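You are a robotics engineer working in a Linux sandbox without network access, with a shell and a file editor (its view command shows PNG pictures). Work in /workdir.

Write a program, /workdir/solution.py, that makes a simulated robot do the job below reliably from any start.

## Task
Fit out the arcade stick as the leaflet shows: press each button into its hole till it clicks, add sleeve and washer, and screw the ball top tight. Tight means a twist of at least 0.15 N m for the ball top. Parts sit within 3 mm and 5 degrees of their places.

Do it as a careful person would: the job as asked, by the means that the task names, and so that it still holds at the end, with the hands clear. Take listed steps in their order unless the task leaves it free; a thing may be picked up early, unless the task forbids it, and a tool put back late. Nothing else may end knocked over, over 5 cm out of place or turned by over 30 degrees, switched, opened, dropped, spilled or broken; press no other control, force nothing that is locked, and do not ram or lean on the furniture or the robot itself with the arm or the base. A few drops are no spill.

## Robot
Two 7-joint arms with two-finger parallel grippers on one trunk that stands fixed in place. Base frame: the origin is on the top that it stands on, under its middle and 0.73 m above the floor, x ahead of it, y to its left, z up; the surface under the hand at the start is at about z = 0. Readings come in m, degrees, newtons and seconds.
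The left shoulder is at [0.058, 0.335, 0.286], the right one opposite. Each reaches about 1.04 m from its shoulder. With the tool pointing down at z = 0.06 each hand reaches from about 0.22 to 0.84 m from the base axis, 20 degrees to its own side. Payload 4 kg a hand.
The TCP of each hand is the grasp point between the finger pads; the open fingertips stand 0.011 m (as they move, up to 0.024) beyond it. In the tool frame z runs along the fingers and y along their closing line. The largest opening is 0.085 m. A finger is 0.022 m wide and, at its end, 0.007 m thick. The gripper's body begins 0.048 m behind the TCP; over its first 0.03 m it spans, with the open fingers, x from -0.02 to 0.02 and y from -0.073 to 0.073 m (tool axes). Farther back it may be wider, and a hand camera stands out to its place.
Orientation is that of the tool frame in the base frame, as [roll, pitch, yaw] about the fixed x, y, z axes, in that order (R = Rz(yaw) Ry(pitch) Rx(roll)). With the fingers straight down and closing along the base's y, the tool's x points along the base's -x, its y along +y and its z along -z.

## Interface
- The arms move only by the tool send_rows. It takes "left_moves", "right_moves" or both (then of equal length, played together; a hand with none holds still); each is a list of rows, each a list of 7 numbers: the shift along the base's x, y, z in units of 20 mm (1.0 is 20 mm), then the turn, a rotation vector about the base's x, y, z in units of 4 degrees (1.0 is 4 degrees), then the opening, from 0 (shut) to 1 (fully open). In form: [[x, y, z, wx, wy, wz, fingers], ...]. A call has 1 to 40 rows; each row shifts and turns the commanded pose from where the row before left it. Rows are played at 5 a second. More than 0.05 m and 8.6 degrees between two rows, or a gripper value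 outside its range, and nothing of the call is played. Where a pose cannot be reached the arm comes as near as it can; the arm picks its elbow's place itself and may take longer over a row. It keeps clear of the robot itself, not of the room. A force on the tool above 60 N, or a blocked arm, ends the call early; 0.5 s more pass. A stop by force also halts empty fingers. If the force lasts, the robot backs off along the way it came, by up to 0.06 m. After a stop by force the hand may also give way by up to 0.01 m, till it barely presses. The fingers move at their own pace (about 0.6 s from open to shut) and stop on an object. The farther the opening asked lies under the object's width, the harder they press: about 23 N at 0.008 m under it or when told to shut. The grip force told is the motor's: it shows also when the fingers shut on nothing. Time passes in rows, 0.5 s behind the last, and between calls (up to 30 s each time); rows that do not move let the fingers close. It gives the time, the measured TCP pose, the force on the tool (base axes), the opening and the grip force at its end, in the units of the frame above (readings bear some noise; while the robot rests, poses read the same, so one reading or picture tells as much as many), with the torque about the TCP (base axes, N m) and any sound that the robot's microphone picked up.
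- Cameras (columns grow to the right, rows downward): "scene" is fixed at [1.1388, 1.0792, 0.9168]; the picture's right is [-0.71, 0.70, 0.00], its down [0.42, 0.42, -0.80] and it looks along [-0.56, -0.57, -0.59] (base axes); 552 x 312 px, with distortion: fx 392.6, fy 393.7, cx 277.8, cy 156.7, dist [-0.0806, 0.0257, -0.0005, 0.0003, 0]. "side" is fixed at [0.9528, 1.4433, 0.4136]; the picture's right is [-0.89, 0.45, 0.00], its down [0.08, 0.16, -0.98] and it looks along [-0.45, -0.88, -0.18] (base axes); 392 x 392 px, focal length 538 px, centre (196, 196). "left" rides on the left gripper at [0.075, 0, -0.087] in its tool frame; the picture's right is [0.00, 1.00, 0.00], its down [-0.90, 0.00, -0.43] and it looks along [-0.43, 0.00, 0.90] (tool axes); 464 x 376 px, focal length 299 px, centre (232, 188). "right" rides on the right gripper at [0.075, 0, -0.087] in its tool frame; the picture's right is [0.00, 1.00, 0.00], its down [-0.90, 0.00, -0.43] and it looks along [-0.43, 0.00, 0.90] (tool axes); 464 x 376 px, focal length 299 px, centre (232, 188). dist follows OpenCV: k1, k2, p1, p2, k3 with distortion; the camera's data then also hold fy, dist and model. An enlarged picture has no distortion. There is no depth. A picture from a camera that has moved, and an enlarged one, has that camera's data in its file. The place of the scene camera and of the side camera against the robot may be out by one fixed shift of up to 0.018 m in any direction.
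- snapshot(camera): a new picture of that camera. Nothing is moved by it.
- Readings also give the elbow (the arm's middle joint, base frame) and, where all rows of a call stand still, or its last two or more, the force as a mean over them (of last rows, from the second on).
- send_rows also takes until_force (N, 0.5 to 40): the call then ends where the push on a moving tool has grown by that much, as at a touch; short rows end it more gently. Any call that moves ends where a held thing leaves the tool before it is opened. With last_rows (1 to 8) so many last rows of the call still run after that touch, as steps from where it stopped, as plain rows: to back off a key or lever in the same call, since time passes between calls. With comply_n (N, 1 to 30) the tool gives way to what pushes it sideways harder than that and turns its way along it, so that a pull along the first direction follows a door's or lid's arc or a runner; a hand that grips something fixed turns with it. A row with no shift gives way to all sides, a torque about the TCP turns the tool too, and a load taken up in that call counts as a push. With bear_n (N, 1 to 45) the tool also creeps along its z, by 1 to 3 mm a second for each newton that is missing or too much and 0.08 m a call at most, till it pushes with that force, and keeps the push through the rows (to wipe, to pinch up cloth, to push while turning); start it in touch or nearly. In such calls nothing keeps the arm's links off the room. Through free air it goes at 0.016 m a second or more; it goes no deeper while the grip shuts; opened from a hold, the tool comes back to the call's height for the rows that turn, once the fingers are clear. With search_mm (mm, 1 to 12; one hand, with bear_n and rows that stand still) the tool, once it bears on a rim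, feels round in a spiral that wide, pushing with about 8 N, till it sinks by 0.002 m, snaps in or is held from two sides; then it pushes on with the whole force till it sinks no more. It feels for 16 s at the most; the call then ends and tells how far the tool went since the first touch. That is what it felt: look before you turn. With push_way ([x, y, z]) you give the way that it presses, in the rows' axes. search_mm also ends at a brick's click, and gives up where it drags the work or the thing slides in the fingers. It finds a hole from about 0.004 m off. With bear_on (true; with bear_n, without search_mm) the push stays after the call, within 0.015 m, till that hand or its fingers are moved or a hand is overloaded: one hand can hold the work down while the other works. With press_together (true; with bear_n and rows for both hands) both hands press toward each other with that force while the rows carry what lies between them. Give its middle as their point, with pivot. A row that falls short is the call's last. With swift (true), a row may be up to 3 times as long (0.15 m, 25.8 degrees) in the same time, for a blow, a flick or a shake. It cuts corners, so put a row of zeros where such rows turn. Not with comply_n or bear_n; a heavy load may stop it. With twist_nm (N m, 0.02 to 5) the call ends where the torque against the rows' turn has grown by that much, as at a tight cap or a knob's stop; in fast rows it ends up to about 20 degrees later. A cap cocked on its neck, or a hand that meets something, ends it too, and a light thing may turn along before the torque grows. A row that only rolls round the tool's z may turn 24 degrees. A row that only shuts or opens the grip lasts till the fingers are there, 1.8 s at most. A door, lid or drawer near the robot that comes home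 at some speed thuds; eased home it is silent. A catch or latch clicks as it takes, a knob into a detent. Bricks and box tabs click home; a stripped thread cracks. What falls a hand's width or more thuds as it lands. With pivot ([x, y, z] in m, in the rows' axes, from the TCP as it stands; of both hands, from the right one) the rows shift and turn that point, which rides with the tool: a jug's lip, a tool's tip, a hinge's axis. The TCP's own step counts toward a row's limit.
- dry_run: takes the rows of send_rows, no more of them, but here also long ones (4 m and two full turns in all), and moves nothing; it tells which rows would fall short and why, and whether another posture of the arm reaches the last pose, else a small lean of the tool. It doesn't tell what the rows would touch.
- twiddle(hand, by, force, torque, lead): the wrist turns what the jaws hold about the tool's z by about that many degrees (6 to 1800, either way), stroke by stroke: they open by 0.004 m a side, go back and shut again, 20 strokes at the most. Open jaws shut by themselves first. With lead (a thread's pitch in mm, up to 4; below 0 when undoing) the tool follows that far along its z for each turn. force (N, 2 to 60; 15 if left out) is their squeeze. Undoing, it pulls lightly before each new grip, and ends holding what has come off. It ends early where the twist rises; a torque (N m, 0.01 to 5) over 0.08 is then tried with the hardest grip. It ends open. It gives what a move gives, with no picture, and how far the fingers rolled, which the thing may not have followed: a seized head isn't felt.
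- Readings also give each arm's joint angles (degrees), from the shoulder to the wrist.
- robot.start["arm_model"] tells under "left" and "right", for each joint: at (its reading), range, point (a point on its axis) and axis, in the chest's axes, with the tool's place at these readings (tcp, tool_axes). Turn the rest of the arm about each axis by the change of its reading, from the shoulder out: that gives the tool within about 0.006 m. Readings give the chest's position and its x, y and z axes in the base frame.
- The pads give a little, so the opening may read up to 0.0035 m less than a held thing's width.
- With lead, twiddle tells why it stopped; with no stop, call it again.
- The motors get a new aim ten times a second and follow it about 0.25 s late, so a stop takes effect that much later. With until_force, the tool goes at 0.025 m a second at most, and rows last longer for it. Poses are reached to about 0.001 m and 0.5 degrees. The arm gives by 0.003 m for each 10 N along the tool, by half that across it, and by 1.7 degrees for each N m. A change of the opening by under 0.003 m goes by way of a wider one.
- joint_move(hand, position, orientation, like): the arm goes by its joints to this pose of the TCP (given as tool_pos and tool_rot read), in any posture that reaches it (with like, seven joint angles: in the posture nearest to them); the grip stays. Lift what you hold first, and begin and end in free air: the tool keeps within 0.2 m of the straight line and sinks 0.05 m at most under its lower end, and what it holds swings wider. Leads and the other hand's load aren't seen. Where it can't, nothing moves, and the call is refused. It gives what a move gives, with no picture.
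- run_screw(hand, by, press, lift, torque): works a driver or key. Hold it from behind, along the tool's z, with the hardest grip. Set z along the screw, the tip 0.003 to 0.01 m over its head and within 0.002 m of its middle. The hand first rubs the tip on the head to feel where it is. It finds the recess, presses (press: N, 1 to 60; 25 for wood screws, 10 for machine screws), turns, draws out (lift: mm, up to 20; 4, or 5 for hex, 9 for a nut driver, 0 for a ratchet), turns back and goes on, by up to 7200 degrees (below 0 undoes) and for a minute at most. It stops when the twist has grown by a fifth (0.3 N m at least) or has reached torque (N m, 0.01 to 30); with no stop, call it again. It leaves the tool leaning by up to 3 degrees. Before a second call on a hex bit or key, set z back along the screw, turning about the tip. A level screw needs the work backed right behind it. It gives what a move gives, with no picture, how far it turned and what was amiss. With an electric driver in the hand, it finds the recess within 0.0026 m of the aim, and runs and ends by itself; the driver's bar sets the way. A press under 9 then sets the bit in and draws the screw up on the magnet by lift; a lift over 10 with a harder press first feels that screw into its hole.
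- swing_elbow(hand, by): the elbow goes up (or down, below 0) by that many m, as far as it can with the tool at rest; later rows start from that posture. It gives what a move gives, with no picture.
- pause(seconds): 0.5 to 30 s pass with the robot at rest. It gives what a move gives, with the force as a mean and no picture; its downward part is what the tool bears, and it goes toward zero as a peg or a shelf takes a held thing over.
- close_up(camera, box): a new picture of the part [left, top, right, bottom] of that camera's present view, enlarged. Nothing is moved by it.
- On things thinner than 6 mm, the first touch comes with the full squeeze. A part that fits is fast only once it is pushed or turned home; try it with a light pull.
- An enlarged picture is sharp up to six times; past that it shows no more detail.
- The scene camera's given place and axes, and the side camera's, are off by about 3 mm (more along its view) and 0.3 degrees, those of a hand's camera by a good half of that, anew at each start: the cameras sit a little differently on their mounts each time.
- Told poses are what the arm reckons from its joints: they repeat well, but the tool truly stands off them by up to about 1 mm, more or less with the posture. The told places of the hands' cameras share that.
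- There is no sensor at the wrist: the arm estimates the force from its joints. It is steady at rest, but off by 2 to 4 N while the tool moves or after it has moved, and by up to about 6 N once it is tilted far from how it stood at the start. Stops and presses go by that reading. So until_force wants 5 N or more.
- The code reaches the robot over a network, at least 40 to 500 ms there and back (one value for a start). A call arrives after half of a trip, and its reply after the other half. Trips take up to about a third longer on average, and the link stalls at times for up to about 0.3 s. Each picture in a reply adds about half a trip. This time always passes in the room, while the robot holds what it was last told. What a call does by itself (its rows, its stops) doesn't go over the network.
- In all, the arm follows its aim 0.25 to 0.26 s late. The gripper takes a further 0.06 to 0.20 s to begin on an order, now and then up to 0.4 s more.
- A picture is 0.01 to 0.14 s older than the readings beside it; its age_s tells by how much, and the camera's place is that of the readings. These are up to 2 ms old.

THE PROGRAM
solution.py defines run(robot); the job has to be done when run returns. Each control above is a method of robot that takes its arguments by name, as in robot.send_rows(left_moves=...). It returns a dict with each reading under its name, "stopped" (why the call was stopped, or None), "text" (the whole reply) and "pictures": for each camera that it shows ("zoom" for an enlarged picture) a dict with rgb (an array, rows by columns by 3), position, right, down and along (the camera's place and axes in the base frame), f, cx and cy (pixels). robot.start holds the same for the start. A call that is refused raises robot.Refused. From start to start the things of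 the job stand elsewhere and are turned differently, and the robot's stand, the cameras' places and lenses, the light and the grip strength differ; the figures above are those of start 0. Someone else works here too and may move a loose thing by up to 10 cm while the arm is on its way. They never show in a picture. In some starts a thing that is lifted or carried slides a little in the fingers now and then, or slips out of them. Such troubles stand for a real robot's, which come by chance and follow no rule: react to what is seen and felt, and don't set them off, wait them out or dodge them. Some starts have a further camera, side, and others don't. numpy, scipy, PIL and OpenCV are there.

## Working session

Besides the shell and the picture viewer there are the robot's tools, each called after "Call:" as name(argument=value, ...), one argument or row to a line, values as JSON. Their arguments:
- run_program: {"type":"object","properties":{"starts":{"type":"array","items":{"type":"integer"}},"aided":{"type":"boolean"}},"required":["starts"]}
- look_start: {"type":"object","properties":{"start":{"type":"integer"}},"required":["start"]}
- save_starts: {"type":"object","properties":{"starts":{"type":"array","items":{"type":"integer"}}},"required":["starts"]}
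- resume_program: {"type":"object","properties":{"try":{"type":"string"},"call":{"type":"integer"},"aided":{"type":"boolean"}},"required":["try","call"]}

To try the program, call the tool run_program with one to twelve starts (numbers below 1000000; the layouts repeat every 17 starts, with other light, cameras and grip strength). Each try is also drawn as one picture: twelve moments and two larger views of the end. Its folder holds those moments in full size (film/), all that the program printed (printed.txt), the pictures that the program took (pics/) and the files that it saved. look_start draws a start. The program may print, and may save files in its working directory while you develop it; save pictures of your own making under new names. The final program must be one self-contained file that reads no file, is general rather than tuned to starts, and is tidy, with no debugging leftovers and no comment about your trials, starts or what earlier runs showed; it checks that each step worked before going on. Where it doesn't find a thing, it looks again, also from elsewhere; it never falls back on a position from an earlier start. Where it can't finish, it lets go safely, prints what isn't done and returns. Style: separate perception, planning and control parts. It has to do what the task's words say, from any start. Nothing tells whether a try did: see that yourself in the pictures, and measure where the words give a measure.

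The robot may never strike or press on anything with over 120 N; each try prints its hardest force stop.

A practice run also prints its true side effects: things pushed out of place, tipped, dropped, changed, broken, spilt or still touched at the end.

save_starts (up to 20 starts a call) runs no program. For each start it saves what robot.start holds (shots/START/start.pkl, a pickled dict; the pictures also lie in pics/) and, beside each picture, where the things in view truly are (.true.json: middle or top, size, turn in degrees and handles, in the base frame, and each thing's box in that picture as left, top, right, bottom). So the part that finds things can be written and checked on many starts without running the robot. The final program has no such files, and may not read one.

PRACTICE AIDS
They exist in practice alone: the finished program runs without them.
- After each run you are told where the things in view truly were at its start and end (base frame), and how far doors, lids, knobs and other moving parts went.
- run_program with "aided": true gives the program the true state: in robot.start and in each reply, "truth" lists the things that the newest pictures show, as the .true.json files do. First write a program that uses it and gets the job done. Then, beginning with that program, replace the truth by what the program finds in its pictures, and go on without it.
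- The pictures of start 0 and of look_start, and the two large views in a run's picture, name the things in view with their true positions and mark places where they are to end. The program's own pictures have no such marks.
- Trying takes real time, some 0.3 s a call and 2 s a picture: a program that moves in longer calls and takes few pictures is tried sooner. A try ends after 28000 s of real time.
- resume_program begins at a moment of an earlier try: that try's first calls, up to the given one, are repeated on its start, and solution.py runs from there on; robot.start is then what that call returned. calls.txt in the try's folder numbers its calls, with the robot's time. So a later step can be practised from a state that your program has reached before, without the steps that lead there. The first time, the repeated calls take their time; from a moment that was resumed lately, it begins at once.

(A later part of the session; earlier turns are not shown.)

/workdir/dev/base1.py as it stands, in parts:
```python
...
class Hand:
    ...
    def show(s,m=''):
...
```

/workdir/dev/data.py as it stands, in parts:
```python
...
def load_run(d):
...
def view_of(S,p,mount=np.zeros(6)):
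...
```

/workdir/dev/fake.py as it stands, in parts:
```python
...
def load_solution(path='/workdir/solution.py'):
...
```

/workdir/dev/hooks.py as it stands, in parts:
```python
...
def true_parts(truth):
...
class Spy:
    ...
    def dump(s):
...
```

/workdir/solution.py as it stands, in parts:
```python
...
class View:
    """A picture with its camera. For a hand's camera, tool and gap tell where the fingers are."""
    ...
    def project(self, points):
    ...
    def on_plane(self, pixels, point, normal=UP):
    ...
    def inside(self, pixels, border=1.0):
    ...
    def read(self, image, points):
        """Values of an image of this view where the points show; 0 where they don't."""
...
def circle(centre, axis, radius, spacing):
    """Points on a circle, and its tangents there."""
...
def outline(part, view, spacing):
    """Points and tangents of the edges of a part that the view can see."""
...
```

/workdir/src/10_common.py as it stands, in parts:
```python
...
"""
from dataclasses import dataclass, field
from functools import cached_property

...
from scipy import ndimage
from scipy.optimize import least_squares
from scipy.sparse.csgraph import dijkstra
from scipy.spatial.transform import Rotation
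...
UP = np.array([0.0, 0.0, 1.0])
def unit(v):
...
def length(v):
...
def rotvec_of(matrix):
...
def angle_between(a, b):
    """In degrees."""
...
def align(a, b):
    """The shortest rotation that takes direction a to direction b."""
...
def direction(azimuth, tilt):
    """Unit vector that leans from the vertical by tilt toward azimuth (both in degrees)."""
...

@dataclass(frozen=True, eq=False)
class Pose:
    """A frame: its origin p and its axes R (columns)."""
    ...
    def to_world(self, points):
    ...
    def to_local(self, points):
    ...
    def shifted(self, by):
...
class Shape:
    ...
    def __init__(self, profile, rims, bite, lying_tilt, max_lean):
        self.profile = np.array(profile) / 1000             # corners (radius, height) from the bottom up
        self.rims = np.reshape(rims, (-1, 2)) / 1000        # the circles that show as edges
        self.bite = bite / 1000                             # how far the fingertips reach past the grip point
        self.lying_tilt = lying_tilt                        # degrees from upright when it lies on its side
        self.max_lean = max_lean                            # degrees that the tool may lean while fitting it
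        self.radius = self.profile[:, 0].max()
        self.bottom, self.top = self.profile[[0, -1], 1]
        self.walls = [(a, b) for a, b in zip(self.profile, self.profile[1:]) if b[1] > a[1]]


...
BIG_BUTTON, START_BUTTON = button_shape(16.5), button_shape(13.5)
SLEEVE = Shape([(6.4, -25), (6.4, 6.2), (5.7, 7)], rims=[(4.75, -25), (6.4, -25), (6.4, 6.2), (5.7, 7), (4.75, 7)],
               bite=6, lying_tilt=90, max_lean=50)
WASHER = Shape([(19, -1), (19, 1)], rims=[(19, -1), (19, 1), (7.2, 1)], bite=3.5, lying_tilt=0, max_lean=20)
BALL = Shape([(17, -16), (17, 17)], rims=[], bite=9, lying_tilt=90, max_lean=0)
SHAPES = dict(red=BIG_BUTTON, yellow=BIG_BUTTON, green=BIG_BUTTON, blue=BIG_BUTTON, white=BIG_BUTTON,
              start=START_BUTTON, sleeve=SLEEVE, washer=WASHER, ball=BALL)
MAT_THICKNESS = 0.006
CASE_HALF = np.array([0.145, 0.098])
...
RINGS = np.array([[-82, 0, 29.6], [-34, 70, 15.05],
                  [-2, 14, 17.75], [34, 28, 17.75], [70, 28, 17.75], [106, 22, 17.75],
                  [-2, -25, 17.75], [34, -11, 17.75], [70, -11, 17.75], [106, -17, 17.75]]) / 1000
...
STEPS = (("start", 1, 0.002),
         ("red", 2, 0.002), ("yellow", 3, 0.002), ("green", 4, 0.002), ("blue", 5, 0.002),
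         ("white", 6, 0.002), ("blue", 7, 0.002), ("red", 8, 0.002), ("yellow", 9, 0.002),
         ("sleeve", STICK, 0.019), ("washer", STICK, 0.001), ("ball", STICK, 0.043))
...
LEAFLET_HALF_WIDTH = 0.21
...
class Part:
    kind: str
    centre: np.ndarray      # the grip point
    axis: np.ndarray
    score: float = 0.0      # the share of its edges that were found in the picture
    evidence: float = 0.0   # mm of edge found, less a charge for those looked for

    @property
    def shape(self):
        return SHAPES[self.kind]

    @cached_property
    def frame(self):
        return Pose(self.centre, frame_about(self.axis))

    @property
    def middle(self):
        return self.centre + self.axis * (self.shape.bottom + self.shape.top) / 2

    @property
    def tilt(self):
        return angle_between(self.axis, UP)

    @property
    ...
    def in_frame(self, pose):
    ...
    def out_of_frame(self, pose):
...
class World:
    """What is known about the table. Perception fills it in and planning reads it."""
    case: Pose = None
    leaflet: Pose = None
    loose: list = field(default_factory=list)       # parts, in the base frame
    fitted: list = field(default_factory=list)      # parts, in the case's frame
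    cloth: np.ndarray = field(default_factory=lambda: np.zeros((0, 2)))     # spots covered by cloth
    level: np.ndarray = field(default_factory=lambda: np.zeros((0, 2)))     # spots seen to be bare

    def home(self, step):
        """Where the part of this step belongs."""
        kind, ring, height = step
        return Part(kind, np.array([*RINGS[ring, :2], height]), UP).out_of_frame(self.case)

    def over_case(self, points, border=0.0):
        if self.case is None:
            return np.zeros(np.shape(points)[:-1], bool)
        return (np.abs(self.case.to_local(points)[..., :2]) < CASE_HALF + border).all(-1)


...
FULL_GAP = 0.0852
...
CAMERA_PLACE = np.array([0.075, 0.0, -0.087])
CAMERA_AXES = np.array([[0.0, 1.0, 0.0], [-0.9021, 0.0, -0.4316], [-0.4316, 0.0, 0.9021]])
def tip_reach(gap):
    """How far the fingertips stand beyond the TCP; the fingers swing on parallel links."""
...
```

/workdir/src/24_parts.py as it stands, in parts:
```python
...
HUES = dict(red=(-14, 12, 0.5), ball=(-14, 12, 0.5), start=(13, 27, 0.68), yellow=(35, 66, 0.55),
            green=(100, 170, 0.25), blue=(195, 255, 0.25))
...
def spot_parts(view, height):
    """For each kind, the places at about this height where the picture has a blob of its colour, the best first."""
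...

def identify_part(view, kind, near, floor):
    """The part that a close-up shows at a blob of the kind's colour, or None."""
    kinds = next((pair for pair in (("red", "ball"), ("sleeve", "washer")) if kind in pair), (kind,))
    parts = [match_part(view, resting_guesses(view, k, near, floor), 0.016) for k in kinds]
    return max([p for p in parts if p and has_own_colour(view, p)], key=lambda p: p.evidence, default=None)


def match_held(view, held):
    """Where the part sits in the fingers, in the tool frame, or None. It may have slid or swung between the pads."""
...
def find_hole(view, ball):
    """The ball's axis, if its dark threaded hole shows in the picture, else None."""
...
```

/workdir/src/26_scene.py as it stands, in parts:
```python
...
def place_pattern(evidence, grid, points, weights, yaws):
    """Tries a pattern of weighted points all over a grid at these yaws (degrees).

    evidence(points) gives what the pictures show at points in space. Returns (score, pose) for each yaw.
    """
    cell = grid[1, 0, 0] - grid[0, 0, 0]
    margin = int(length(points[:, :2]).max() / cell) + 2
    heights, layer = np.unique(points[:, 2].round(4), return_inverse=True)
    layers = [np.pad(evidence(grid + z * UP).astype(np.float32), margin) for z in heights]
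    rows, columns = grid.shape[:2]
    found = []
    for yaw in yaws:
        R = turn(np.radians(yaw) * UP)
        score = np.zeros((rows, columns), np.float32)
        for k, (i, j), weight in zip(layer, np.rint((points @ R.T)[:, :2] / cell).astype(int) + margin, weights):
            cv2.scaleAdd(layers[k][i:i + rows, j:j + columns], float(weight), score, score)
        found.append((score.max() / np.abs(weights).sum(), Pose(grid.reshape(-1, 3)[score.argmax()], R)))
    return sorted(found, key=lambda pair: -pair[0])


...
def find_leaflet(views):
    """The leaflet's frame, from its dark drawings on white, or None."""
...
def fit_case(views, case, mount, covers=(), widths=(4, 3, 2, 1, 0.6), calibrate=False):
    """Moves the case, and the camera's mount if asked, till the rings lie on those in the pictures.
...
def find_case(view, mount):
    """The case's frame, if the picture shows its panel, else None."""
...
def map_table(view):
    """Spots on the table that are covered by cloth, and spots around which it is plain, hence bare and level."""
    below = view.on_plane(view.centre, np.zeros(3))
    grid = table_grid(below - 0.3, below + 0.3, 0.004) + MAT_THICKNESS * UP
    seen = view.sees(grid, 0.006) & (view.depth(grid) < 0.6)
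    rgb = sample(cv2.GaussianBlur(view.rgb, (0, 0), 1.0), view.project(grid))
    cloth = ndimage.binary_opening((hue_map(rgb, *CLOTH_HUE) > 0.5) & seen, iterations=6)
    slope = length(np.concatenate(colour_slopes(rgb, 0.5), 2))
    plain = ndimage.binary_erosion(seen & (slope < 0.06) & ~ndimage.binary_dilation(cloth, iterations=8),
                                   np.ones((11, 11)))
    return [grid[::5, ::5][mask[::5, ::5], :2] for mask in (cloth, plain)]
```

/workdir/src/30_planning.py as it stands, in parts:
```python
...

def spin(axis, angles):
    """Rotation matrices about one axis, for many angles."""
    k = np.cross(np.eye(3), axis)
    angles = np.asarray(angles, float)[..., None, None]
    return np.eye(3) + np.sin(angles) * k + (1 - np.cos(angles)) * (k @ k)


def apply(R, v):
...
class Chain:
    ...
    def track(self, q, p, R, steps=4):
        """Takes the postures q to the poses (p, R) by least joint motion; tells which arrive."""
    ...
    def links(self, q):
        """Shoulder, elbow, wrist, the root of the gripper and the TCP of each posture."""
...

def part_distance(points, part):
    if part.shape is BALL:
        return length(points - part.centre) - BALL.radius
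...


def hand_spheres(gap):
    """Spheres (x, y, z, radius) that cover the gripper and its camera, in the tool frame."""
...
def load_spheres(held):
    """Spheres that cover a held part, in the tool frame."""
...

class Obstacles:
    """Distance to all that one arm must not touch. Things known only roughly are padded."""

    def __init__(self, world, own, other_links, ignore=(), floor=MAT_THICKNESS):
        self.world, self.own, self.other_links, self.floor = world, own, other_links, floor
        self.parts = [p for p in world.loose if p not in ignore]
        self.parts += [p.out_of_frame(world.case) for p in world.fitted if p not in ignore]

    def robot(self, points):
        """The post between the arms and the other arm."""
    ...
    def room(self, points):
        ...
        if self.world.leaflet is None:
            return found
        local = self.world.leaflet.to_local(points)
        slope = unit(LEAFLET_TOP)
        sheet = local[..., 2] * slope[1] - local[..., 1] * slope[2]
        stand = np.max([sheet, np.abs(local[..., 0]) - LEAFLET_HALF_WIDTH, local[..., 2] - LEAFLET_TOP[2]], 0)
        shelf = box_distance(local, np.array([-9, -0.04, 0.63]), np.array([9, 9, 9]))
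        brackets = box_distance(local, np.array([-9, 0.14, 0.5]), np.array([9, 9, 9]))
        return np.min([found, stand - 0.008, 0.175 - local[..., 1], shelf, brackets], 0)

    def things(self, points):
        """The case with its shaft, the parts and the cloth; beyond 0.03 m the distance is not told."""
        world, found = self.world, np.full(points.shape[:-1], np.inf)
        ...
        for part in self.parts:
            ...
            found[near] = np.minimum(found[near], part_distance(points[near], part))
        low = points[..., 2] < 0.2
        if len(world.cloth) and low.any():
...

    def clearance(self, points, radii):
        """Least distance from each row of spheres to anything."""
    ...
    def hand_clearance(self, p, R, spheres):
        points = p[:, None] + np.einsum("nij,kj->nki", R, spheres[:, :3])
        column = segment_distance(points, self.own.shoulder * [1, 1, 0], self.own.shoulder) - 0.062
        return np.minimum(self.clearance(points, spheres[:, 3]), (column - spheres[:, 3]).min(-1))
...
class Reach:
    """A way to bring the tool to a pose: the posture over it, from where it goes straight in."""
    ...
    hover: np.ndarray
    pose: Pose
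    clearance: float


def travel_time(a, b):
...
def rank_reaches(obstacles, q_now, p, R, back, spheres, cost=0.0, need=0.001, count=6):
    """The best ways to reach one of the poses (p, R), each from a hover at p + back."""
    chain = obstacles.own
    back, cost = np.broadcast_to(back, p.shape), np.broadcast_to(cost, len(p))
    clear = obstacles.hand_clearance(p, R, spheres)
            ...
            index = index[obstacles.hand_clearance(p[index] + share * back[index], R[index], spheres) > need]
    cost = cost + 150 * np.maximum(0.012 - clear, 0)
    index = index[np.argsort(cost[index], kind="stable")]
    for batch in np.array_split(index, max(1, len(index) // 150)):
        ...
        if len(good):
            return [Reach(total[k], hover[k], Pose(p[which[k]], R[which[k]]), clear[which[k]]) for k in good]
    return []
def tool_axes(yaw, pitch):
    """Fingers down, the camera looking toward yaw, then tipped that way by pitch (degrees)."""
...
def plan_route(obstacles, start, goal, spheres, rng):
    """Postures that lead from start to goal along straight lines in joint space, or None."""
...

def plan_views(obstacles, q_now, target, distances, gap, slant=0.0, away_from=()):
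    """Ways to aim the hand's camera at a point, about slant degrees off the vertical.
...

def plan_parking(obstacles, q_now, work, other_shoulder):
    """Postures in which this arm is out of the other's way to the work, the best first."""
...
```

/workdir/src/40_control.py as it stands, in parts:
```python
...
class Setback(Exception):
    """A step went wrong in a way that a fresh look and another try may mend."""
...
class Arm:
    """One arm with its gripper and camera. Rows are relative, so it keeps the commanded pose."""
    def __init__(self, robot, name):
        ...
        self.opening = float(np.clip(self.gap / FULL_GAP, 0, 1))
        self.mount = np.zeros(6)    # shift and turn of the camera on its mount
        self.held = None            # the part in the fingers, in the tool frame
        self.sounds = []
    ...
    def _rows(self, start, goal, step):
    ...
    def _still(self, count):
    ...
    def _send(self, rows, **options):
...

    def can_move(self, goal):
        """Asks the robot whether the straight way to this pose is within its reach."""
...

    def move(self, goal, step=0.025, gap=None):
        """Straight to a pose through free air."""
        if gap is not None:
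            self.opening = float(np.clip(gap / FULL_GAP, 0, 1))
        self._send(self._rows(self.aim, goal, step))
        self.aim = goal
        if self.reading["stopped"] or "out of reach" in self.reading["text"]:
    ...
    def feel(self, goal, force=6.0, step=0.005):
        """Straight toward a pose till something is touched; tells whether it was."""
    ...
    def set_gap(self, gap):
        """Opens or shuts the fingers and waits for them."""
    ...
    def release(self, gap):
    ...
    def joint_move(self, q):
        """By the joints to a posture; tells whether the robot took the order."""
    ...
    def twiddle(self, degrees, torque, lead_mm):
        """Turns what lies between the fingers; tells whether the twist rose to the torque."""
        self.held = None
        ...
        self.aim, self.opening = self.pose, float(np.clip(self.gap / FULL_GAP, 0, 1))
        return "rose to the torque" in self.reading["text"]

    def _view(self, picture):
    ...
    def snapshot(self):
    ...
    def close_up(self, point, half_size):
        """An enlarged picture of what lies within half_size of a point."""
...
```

View /workdir/tmp/a.png

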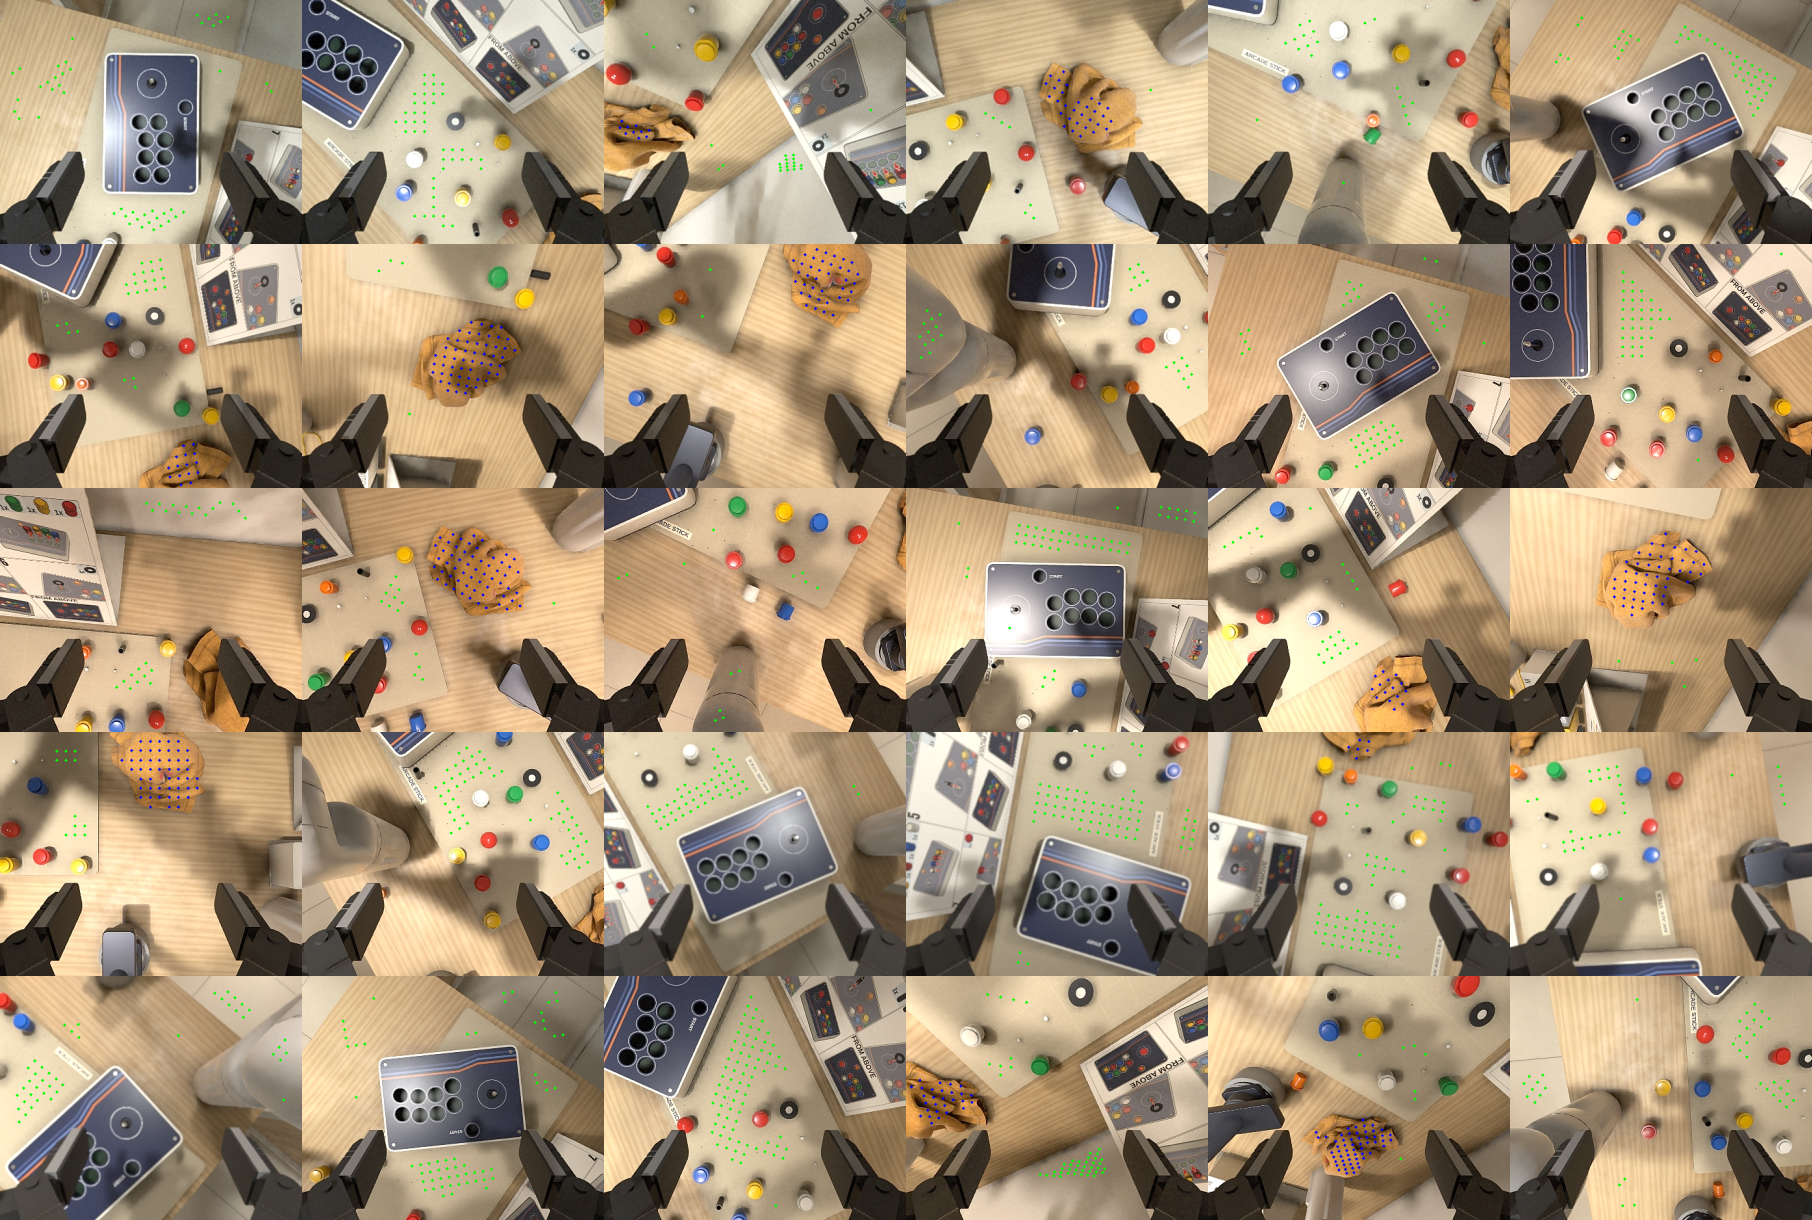

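```bash
cd /workdir && cat > tmp/q3.py <<'E'
import sys; sys.path.insert(0,'/workdir/dev')
from data import *
from fake import *
S=load_solution()
for d in sorted(glob.glob('/workdir/runs/009*'))[:3]:
    L=load_run(d); last=None; print(d)
    for p in L['pics']:
        if p['cam']!='left': continue
        v=view_of(S,p); e=(p['pic']['position']-v.tool.to_world(S.CAMERA_PLACE))*1000
        a=(p['pic']['right']@v.tool.R*1000).round(1)
        k=tuple(e.round(2))
        if k!=last: print(p['n'],p['zoom'],'base',e.round(2),'tool',(e@v.tool.R).round(2),'right',a,v.tool.p,np.round(p['reading']['left_joint angles']))
        last=k
print({k:v for k,v in p['pic'].items() if k!='rgb'})
E
python3 tmp/q3.py; cat runs/007_start9/pics/021_zoom.json; echo; sed -n 15,24p runs/007_start9/calls.txt | cut -c1-300
```

```text
/workdir/runs/009_start17
3 False base [-0.4   0.89  0.48] tool [ 0.72 -0.79 -0.18] right [   0.7 1000.    -1.3] [0.5425 0.3839 0.3474] [ 10.  15.   2.  87.  25.  69. -75.]
5 False base [ 0.91  1.1  -0.62] tool [ 0.54 -1.1   0.96] right [  -2.6 1000.    -0.2] [0.387  0.1496 0.3093] [ 35.  -4.  -8. 116.  22.  50. -54.]
6 True base [0.71 0.5  0.08] tool [ 0.67 -0.5   0.25] right [  -2.3 1000.    -0.7] [0.387  0.1496 0.3093] [ 35.  -4.  -8. 116.  22.  50. -54.]
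7 True base [0.71 0.6  0.08] tool [ 0.67 -0.6   0.25] right [  -2.  1000.    -0.6] [0.387  0.1496 0.3093] [ 35.  -4.  -8. 116.  22.  50. -54.]
9 True base [0.81 0.6  0.08] tool [ 0.76 -0.6   0.29] right [  -2.1 1000.    -0.4] [0.387  0.1496 0.3093] [ 35.  -4.  -8. 116.  22.  50. -54.]
12 False base [-0.86  0.78  0.63] tool [ 0.34 -0.98 -0.81] right [  -1.9 1000.    -1.2] [0.454  0.0705 0.2377] [ 20.  23.   2.  96. -26.  61. -86.]
13 True base [-0.96  0.78  0.63] tool [ 0.32 -1.08 -0.81] right [  -2.2 1000.    -1.3] [0.454  0.0705 0.2377] [ 20.  23.   2.  96. -26.  61. -86.]
15 False base [-0.41  0.72  0.68] tool [-0.45 -0.   -0.97] right [   0.3 1000.     0.1] [ 0.1836 -0.0219  0.309 ] [ 73.  -7.  -3. 119.  10.  43. -22.]
16 True base [-0.31  0.72  0.58] tool [-0.45 -0.09 -0.86] right [   0.8 1000.    -0. ] [ 0.1836 -0.0219  0.309 ] [ 73.  -7.  -3. 119.  10.  43. -22.]
20 False base [-0.51  0.21  0.45] tool [-0.42 -0.03 -0.57] right [  -2.3 1000.     0.9] [0.1968 0.2408 0.3096] [ 44. -32.   0. 128.   6.  71. -25.]
21 True base [-0.41  0.01  0.45] tool [-0.27  0.13 -0.53] right [  -2.8 1000.     0.9] [0.1968 0.2408 0.3096] [ 44. -32.   0. 128.   6.  71. -25.]
22 True base [-0.31 -0.09  0.45] tool [-0.14  0.19 -0.5 ] right [  -2.8 1000.     0.9] [0.1968 0.2408 0.3096] [ 44. -32.   0. 128.   6.  71. -25.]
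25 True base [-0.55  0.66  0.86] tool [-0.81  0.14 -0.89] right [  -0.1 1000.     0.5] [0.2065 0.0982 0.115 ] [ 54.  14.  -4. 135.   2.  29.   1.]
27 True base [-0.09  0.19  0.65] tool [-0.43  0.06 -0.53] right [  0.8 999.9   0.1] [0.1432 0.1914 0.0987] [ 66.  22.  -2. 136.   7.  44.   6.]
29 True base [-0.12  0.4   0.84] tool [-0.09 -0.4  -0.84] right [  -1.  1000.    -1.9] [0.3539 0.2284 0.1158] [ 20.  18.   1. 129.   0.  32. -20.]
/workdir/runs/009_start18
4 False base [-0.56 -0.61  0.48] tool [-0.02 -0.79 -0.54] right [  -0.4 1000.     0.3] [0.326  0.4372 0.3469] [   7.    4.    6.  101.   22.   89. -124.]
7 False base [-0.17 -0.67  0.63] tool [-0.34 -0.05 -0.87] right [  -0.3 1000.    -0.7] [0.4141 0.1177 0.3094] [  47.   24.    0.   80.   21.   91. -129.]
8 True base [-0.07 -0.47  0.63] tool [-0.15  0.02 -0.77] right [   0.  1000.    -0.5] [0.4141 0.1177 0.3094] [  47.   24.    0.   80.   21.   91. -129.]
9 True base [-0.07 -0.37  0.63] tool [-0.06  0.   -0.73] right [   0.2 1000.    -0.4] [0.4141 0.1177 0.3094] [  47.   24.    0.   80.   21.   91. -129.]
10 True base [-0.07 -0.17  0.63] tool [ 0.11 -0.03 -0.64] right [   0.4 1000.    -0.3] [0.4141 0.1177 0.3094] [  47.   24.    0.   80.   21.   91. -129.]
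12 True base [-0.17 -0.07  0.53] tool [ 0.14 -0.15 -0.52] right [   0.4 1000.    -0.1] [0.4141 0.1177 0.3094] [  47.   24.    0.   80.   21.   91. -129.]
15 False base [-0.66 -0.8   0.94] tool [-0.64 -0.79 -0.96] right [  -1.2 1000.1   -0.3] [ 0.4051 -0.0336  0.2971] [  47.   28.    0.   71.    1.   82. -147.]
16 True base [-0.76 -0.7   0.84] tool [-0.53 -0.87 -0.86] right [  -1.5 1000.     0.4] [ 0.4051 -0.0336  0.2971] [  47.   28.    0.   71.    1.   82. -147.]
17 True base [-0.76 -0.6   0.74] tool [-0.43 -0.85 -0.75] right [  -1.5 1000.     0.7] [ 0.4051 -0.0336  0.2971] [  47.   28.    0.   71.    1.   82. -147.]
20 False base [-0.37 -0.61  0.53] tool [-0.27  0.44 -0.72] right [   0.5 1000.    -2.8] [ 0.1687 -0.061   0.3085] [  65.   24.  -40.   88.   36.   91. -130.]
21 True base [ 0.13 -0.61  0.93] tool [ 0.33  0.61 -0.87] right [  -0.6 1000.1   -2.4] [ 0.1687 -0.061   0.3085] [  65.   24.  -40.   88.   36.   91. -130.]
22 True base [ 0.63 -1.41  1.73] tool [ 0.85  1.54 -1.51] right [  -1.1 1000.    -3. ] [ 0.1687 -0.061   0.3085] [  65.   24.  -40.   88.   36.   91. -130.]
24 False base [-0.02 -1.01  0.53] tool [-0.56  0.49 -0.86] right [  -0.4 1000.    -1.3] [0.1537 0.2224 0.3087] [  81.   -9.   -2.  120.   15.   90. -146.]
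25 True base [ 0.08 -1.01  0.53] tool [-0.52  0.58 -0.84] right [  -0.2 1000.    -0.8] [0.1537 0.2224 0.3087] [  81.   -9.   -2.  120.   15.   90. -146.]
27 True base [-0.56 -0.95  0.81] tool [-1.   -0.38 -0.85] right [ -0.4 999.9  -1.5] [0.5462 0.0821 0.0995] [  29.   44.    2.   81.    1.   56. -108.]
29 True base [-0.19 -0.96  0.38] tool [-0.25  0.96 -0.34] right [   0.  1000.    -1.6] [0.2205 0.2023 0.1094] [-10.  22. -51. 137.  18.  37. -55.]
31 True base [-0.63 -0.83  0.59] tool [-0.61  0.82 -0.61] right [  -1.3 1000.    -2.5] [0.4066 0.1877 0.1155] [ -6.  30. -39. 117.  29.  42. -51.]
/workdir/runs/009_start22
3 False base [-0.6   0.91  0.48] tool [ 0.64 -0.97 -0.22] right [   2.  1000.    -0.2] [0.5238 0.3506 0.3468] [ 13.  14.  -1.  89.  26.  71. -81.]
6 False base [-0.08  0.8   0.43] tool [ 0.11 -0.8  -0.42] right [   0.5 1000.    -0.8] [0.387  0.1496 0.3089] [ 34.  -4.  -9. 116.  22.  50. -54.]
7 True base [0.02 0.9  0.33] tool [ 0.16 -0.9  -0.29] right [   0.9 1000.    -0.6] [0.387  0.1496 0.3089] [ 34.  -4.  -9. 116.  22.  50. -54.]
9 True base [0.02 0.9  0.43] tool [ 0.2  -0.9  -0.38] right [   1.  1000.    -0.6] [0.387  0.1496 0.3089] [ 34.  -4.  -9. 116.  22.  50. -54.]
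11 True base [0.02 0.9  0.33] tool [ 0.16 -0.9  -0.29] right [   1.  1000.    -0.6] [0.387  0.1496 0.3089] [ 34.  -4.  -9. 116.  22.  50. -54.]
16 False base [-0.64  1.16  0.58] tool [-0.86 -0.48 -1.06] right [   0.7 1000.     0.4] [ 0.3951 -0.1     0.3085] [ 55.  16.  -2.  93.  10.  47. -22.]
17 True base [-0.64  1.36  0.78] tool [-0.89 -0.63 -1.3 ] right [   1.  1000.1    0.2] [ 0.3951 -0.1     0.3085] [ 55.  16.  -2.  93.  10.  47. -22.]
19 False base [-0.05  0.3   0.13] tool [-0.2  -0.11 -0.24] right [   0.5 1000.     0.6] [ 0.1833 -0.0219  0.3091] [ 74.  -7.  -2. 119.  10.  44. -22.]
20 True base [-0.05  0.3   0.23] tool [-0.16 -0.11 -0.33] right [   0.3 1000.     0.5] [ 0.1833 -0.0219  0.3091] [ 74.  -7.  -2. 119.  10.  44. -22.]
22 False base [-0.94 -0.03  0.66] tool [-0.69  0.36 -0.85] right [  -0.8 1000.     3. ] [0.1969 0.2408 0.3088] [ 44. -32.   0. 128.   6.  71. -25.]
23 True base [-0.84 -0.13  0.66] tool [-0.56  0.42 -0.82] right [  -1.  1000.1    3. ] [0.1969 0.2408 0.3088] [ 44. -32.   0. 128.   6.  71. -25.]
25 True base [-0.66  0.37  1.14] tool [-0.7   0.13 -1.16] right [   0.7 1000.     0.2] [ 0.4013 -0.0279  0.1152] [46. 36. -1. 95.  2. 48. -8.]
27 True base [-0.36  0.34  0.24] tool [-0.53 -0.03 -0.15] right [   0.4 1000.     0.6] [0.225  0.2276 0.1067] [ 32.  15.  -2. 139.   3.  36.   4.]
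29 True base [-0.19  0.48  0.85] tool [-0.65 -0.08 -0.75] right [   0.7 1000.    -0.7] [0.1571 0.1674 0.1057] [ 58.  14.  -1. 140.   1.  36.  -1.]
{'position': array([0.201 , 0.0906, 0.1792]), 'right': array([-0.8661, -0.4999, -0.0046]), 'down': array([-0.4097,  0.7045,  0.5795]), 'along': array([-0.2865,  0.5038, -0.8149]), 'f': 1250.2, 'cx': 231.8, 'cy': 188.8, 'age_s': 0.026}
{"position": [0.5568, 0.4753, 0.2336], "right": [0.9404, 0.3401, 0.0013], "down": [0.3071, -0.8506, 0.4269], "along": [0.1463, -0.4011, -0.9043], "f": 1389.0, "cx": 237.1, "cy": 107.7, "age_s": 0.027}
15 24.4 s send_rows
16 28.3 s send_rows
17 28.5 s close_up
18 34.7 s send_rows
19 34.9 s close_up
20 36.7 s send_rows
21 38.0 s send_rows
22 38.1 s close_up
23 41.1 s send_rows
24 42.6 s send_rows
```

```bash
cd /workdir && python3 - <<'E'
def sub(f,a,b):
    s=open(f).read(); assert s.count(a)==1,(f,a,s.count(a)); open(f,'w').write(s.replace(a,b))
f='src/10_common.py'
sub(f,'''    cloth: np.ndarray = field(default_factory=lambda: np.zeros((0, 2)))     # spots covered by cloth
    level: np.ndarray = field(default_factory=lambda: np.zeros((0, 2)))     # spots seen to be bare

    def home(self, step):
        """Where the part of this step belongs."""
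        kind, ring, height = step
        return Part(kind, np.array([*RINGS[ring, :2], height]), UP).out_of_frame(self.case)
''','''    cloth: list = field(default_factory=list)       # spots (x, y) covered by cloth
    level: list = field(default_factory=list)       # spots seen to be bare and level
    table: list = field(default_factory=list)       # spots where things have stood, so there is table there

    @property
    def parts(self):
        return self.loose + [part.out_of_frame(self.case) for part in self.fitted]

    def missing(self, kind):
        return sum(step[0] == kind for step in STEPS) - sum(part.kind == kind for part in self.loose + self.fitted)

    def home(self, step, height=None):
        """Where the part of this step belongs, or its pose with the grip point at another height over the panel."""
        kind, ring, seated = step
        return Part(kind, np.r_[RINGS[ring, :2], seated if height is None else height], UP).out_of_frame(self.case)

    def floor_under(self, part):
        if self.over_case(part.centre):
            return self.case.to_world(self.case.to_local(part.centre) * [1, 1, 0])[2]
        return MAT_THICKNESS if part.lowest > MAT_THICKNESS / 2 else 0.0
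''')
sub(f,'''        self.radius = self.profile[:, 0].max()
''','''        self.radius = self.profile[:, 0].max()
        self.width = 2 * self.radius
''')
f='src/30_planning.py'
sub(f,'''def spin(axis, angles):''','''HOVER = 0.108           # the hand and its load travel above this height, which clears the things on the table
MAX_SLANT = 62          # degrees that the tool may point away from straight down
APPROACH_PLAY = 0.011   # how much wider than a part the fingers stand when they come for it
RELEASE_PLAY = 0.005    # and when they let go of it


@dataclass(frozen=True)
class Fitting:
    """Heights of a part's grip point over the panel on its way in."""
    entry: float        # where it first meets its hole or the shaft
    caught: float       # where it can no longer miss
    releases: tuple     # where it may be let go, the best first


BUTTON_FITTING = Fitting(0.0255, 0.0200, (0.007, 0.0105, 0.014, 0.018))
FITTINGS = {BIG_BUTTON: BUTTON_FITTING, START_BUTTON: BUTTON_FITTING,
            SLEEVE: Fitting(0.060, 0.046, (0.019, 0.027, 0.035)),
            WASHER: Fitting(0.036, 0.024, (0.007, 0.012, 0.018)),
            BALL: Fitting(0.051, 0.0492, (0.044,))}


def spin(axis, angles):''')
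sub(f,'''    def __init__(self, world, own, other_links, ignore=(), floor=MAT_THICKNESS):
        self.world, self.own, self.other_links, self.floor = world, own, other_links, floor
        self.parts = [p for p in world.loose if p not in ignore]
        self.parts += [p.out_of_frame(world.case) for p in world.fitted if p not in ignore]
''','''    def __init__(self, world, own, other_links, parts, floor=MAT_THICKNESS):
        self.world, self.own, self.other_links, self.parts, self.floor = world, own, other_links, parts, floor

    def without(self, part):
        others = [p for p in self.parts if p.kind != part.kind or length(p.centre - part.centre) > 0.012]
        return Obstacles(self.world, self.own, self.other_links, others, self.floor)

    def with_floor(self, height):
        return Obstacles(self.world, self.own, self.other_links, self.parts, height)
''')
s=open(f).read()
a=s.index('        low = points[..., 2] < 0.2'); b=s.index('    def clearance(')
s=s[:a]+'''        return found

    def cloth(self, points):
        """A rough distance to the heap of cloth, which is soft and only better avoided."""
        if len(self.world.cloth) < 8:
            return np.full(points.shape[:-1], np.inf)
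        return np.maximum(0.45 * points[..., 2] + 0.9 * outside_hull(points[..., :2], self.world.cloth),
                          points[..., 2] - 0.11)

'''+s[b:]
s=s.replace('"""The case with its shaft, the parts and the cloth; beyond 0.03 m the distance is not told."""','"""The case with its shaft and the parts; beyond 0.06 m the distance to a part is not told."""')
s=s.replace('''def part_distance(''','''def outside_hull(spots, corners):
    """How far spots (x, y) lie outside the convex hull of others; below 0 inside."""
    hull = cv2.convexHull(np.array(corners, np.float32))[:, 0].astype(float)
    outward = unit(np.roll(hull, -1, 0) - hull)[:, ::-1] * [1, -1]
    return (spots @ outward.T - np.sum(hull * outward, 1)).max(-1)


def part_distance(''')
s=s.replace('''class Obstacles:''','''def place_spheres(p, R, spheres):
    return p[:, None] + np.einsum("nij,kj->nki", R, spheres[:, :3])


def lowest_point(p, R, spheres):
    return (place_spheres(p, R, spheres)[..., 2] - spheres[:, 3]).min(1)


class Obstacles:''')
s=s.replace('''        points = p[:, None] + np.einsum("nij,kj->nki", R, spheres[:, :3])
        column''','''        points = place_spheres(p, R, spheres)
        column''')
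s=s.replace('''    pose: Pose
    clearance: float
''','''    pose: Pose
    clearance: float
    index: int      # of the pose among those offered
''')
s=s.replace('''    chain = obstacles.own
    back, cost =''','''    if not len(p):
        return []
    chain = obstacles.own
    back, cost =''')
s=s.replace('''    cost = cost + 150 * np.maximum(0.012 - clear, 0)
''','''    softness = (obstacles.cloth(place_spheres(p, R, spheres)) - spheres[:, 3]).min(1)
    cost = cost + 150 * np.maximum(0.012 - clear, 0) + 60 * np.maximum(0.01 - softness, 0)
''')
s=s.replace('''            return [Reach(total[k], hover[k], Pose(p[which[k]], R[which[k]]), clear[which[k]]) for k in good]''',
'''            return [Reach(total[k], hover[k], Pose(p[i], R[i]), clear[i], i) for k, i in zip(good, which[good])]''')
a=s.index('def plan_views'); b=s.index('def plan_parking')
s=s[:a]+'''def plan_views(obstacles, q_now, target, distances, spheres, slant=0.0, earlier=()):
    """Ways to aim the hand's camera at a point, about slant degrees off the vertical, unlike the earlier views."""
    yaw, pitch, distance = (x.ravel() for x in np.meshgrid(np.arange(0, 360, 20), np.arange(-26, 50, 12), distances))
    R = tool_axes(yaw, pitch)
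    along = R @ CAMERA_AXES[2]
    p = target - along * distance[:, None] - R @ CAMERA_PLACE
    cost = 0.06 * np.abs(angle_between(along, -UP) - slant) + 15 * np.abs(distance - distances[0])
    for view in earlier:
        cost = cost + 0.08 * np.maximum(1.3 * slant - angle_between(along, view.axes[2]), 0)
        cost = cost + 0.04 * np.maximum(90 - angle_between(R[:, :, 1], view.axes[0]), 0)
    return rank_reaches(obstacles.with_floor(HOVER - 0.025), q_now, p, R, np.zeros(3), spheres, cost, need=0.025)


'''+s[b:].rstrip()+'''


def rise_to_hover(p, R, spheres):
    return np.maximum(HOVER - lowest_point(p, R, spheres), 0.045)[:, None]


@dataclass
class Grasp:
    reach: Reach
    held: Part      # as it will sit in the fingers
    low: bool       # the fingertips have to go down to the floor


def plan_grasps(obstacles, q_now, part, lean, noise):
    """Ways to grip a part with the tool leaning from its axis; noise(n) gives n costs that vary the choice."""
    shape, floor = part.shape, obstacles.world.floor_under(part)
    R = part.frame.R @ tool_axes(np.arange(0, 360, 10), lean)
    R = R[(angle_between(R[:, :, 2], -UP) < MAX_SLANT) & (np.abs(R[:, 2, 1]) < 0.37)]
    p = part.centre - R[:, :, 2] * (tip_reach(shape.width) - shape.bite)
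    spheres = np.concatenate([hand_spheres(shape.width + APPROACH_PLAY), hand_spheres(shape.width)[:9]])
    padded = spheres + np.outer(spheres[:, 3] > 0.01, [0, 0, 0, 0.004])
    rise = np.maximum(floor + 0.002 - lowest_point(p, R, padded), 0)
    p = p + rise[:, None] * (UP - R[:, :, 1] * R[:, 2, 1:2]) / (1 - R[:, 2, 1:2] ** 2)
    grip = np.einsum("nji,nj->ni", R, part.centre - p + 0.0016 * UP * (rise[:, None] > 0))
    keep = (grip[:, 2] < tip_reach(shape.width) + 0.0005 * (shape is SLEEVE) - 0.0004) & (np.abs(grip[:, 0]) < 0.008)
    p, R, rise, grip = (np.concatenate([x[keep]] * 2) for x in (p, R, rise, grip))
    slanted = np.arange(len(p)) >= len(p) / 2
    way = np.where(slanted[:, None], R[:, :, 2] / R[:, 2:, 2], UP)
    cost = 0.015 * angle_between(R[:, :, 2], -UP) + 3 * np.abs(R[:, 2, 1]) + 2 * slanted + noise(len(p))
    reaches = rank_reaches(obstacles.with_floor(-0.02), q_now, p, R, way * rise_to_hover(p, R, spheres),
                           hand_spheres(shape.width + APPROACH_PLAY), cost + 0.02 * abs(lean), need=0.0012)
    return [Grasp(r, Part(part.kind, grip[r.index], part.axis @ r.pose.R), rise[r.index] > 0) for r in reaches]


def plan_pick(obstacles, q_now, part, max_lean, can_follow, noise):
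    """The best grasps of a part among those after which can_follow(held, posture) finds a way on."""
    found = []
    for size in (x for x in (0, 10, 19, 29, 45, 57, 72, 87) if x <= max_lean):
        for lean in {size, -size}:
            grasps = plan_grasps(obstacles, q_now, part, lean, noise)
            if grasps and can_follow(grasps[0].held, grasps[0].reach.hover):
                found += grasps
        if any(g.reach.clearance > 0.0035 and g.reach.cost < 6 for g in found):
            break
    return sorted(found, key=lambda g: g.reach.cost)[:6]


def plan_carry(obstacles, q_now, held, centres, costs, frame, tilt, need):
    """Ways to bring the held part's grip point to one of the centres, its axis tilted from the frame's z."""
    down = tool_axes(0, 0)
    R = np.concatenate([frame @ spin(UP, np.radians(np.arange(0, 360, 12)))
                        @ align(down @ held.axis, direction(azimuth, tilt)) @ down
                        for azimuth in ((0, 180) if tilt else (0,))])
    R = R[angle_between(R[:, :, 2], -UP) < MAX_SLANT]
    p = (np.reshape(centres, (-1, 1, 3)) - R @ held.centre).reshape(-1, 3)
    R, costs = np.tile(R, (len(centres), 1, 1)), np.repeat(costs, len(R))
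    spheres = hand_spheres(held.shape.width + RELEASE_PLAY)
    back = UP * rise_to_hover(p, R, np.concatenate([spheres, load_spheres(held)]))
    return rank_reaches(obstacles, q_now, p, R, back, spheres, costs, need)


def plan_insertion(obstacles, q_now, held, step):
    if angle_between(held.axis, -UP) > held.shape.max_lean + 6:
        return []
    world, heights = obstacles.world, np.array(FITTINGS[held.shape].releases)
    return plan_carry(obstacles, q_now, held, [world.home(step, h).centre for h in heights],
                      250 * (heights - heights[0]), world.case.R, 0, need=0.002)


def pose_for(held, target, R):
    """The tool's pose, turned least from R, that puts the held part on the target."""
    R = align(R @ held.axis, target.axis) @ R
    return Pose(target.centre - R @ held.centre, R)


def release_pose(obstacles, q_now, held, step, R):
    """The lowest pose on the way in at which the opened fingers touch nothing, or None."""
    for height in FITTINGS[held.shape].releases:
        pose = pose_for(held, obstacles.world.home(step, height), R)
        p, axes = pose.p[None], pose.R[None]
        q, arrived = obstacles.own.track(q_now[None], p, axes, 6)
        if (obstacles.hand_clearance(p, axes, hand_spheres(held.shape.width + RELEASE_PLAY))[0] > 0.0012
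                and arrived[0] and obstacles.own.slack(q)[0] > 2):
            return pose
    return None


def free_spots(obstacles, near, shoulders):
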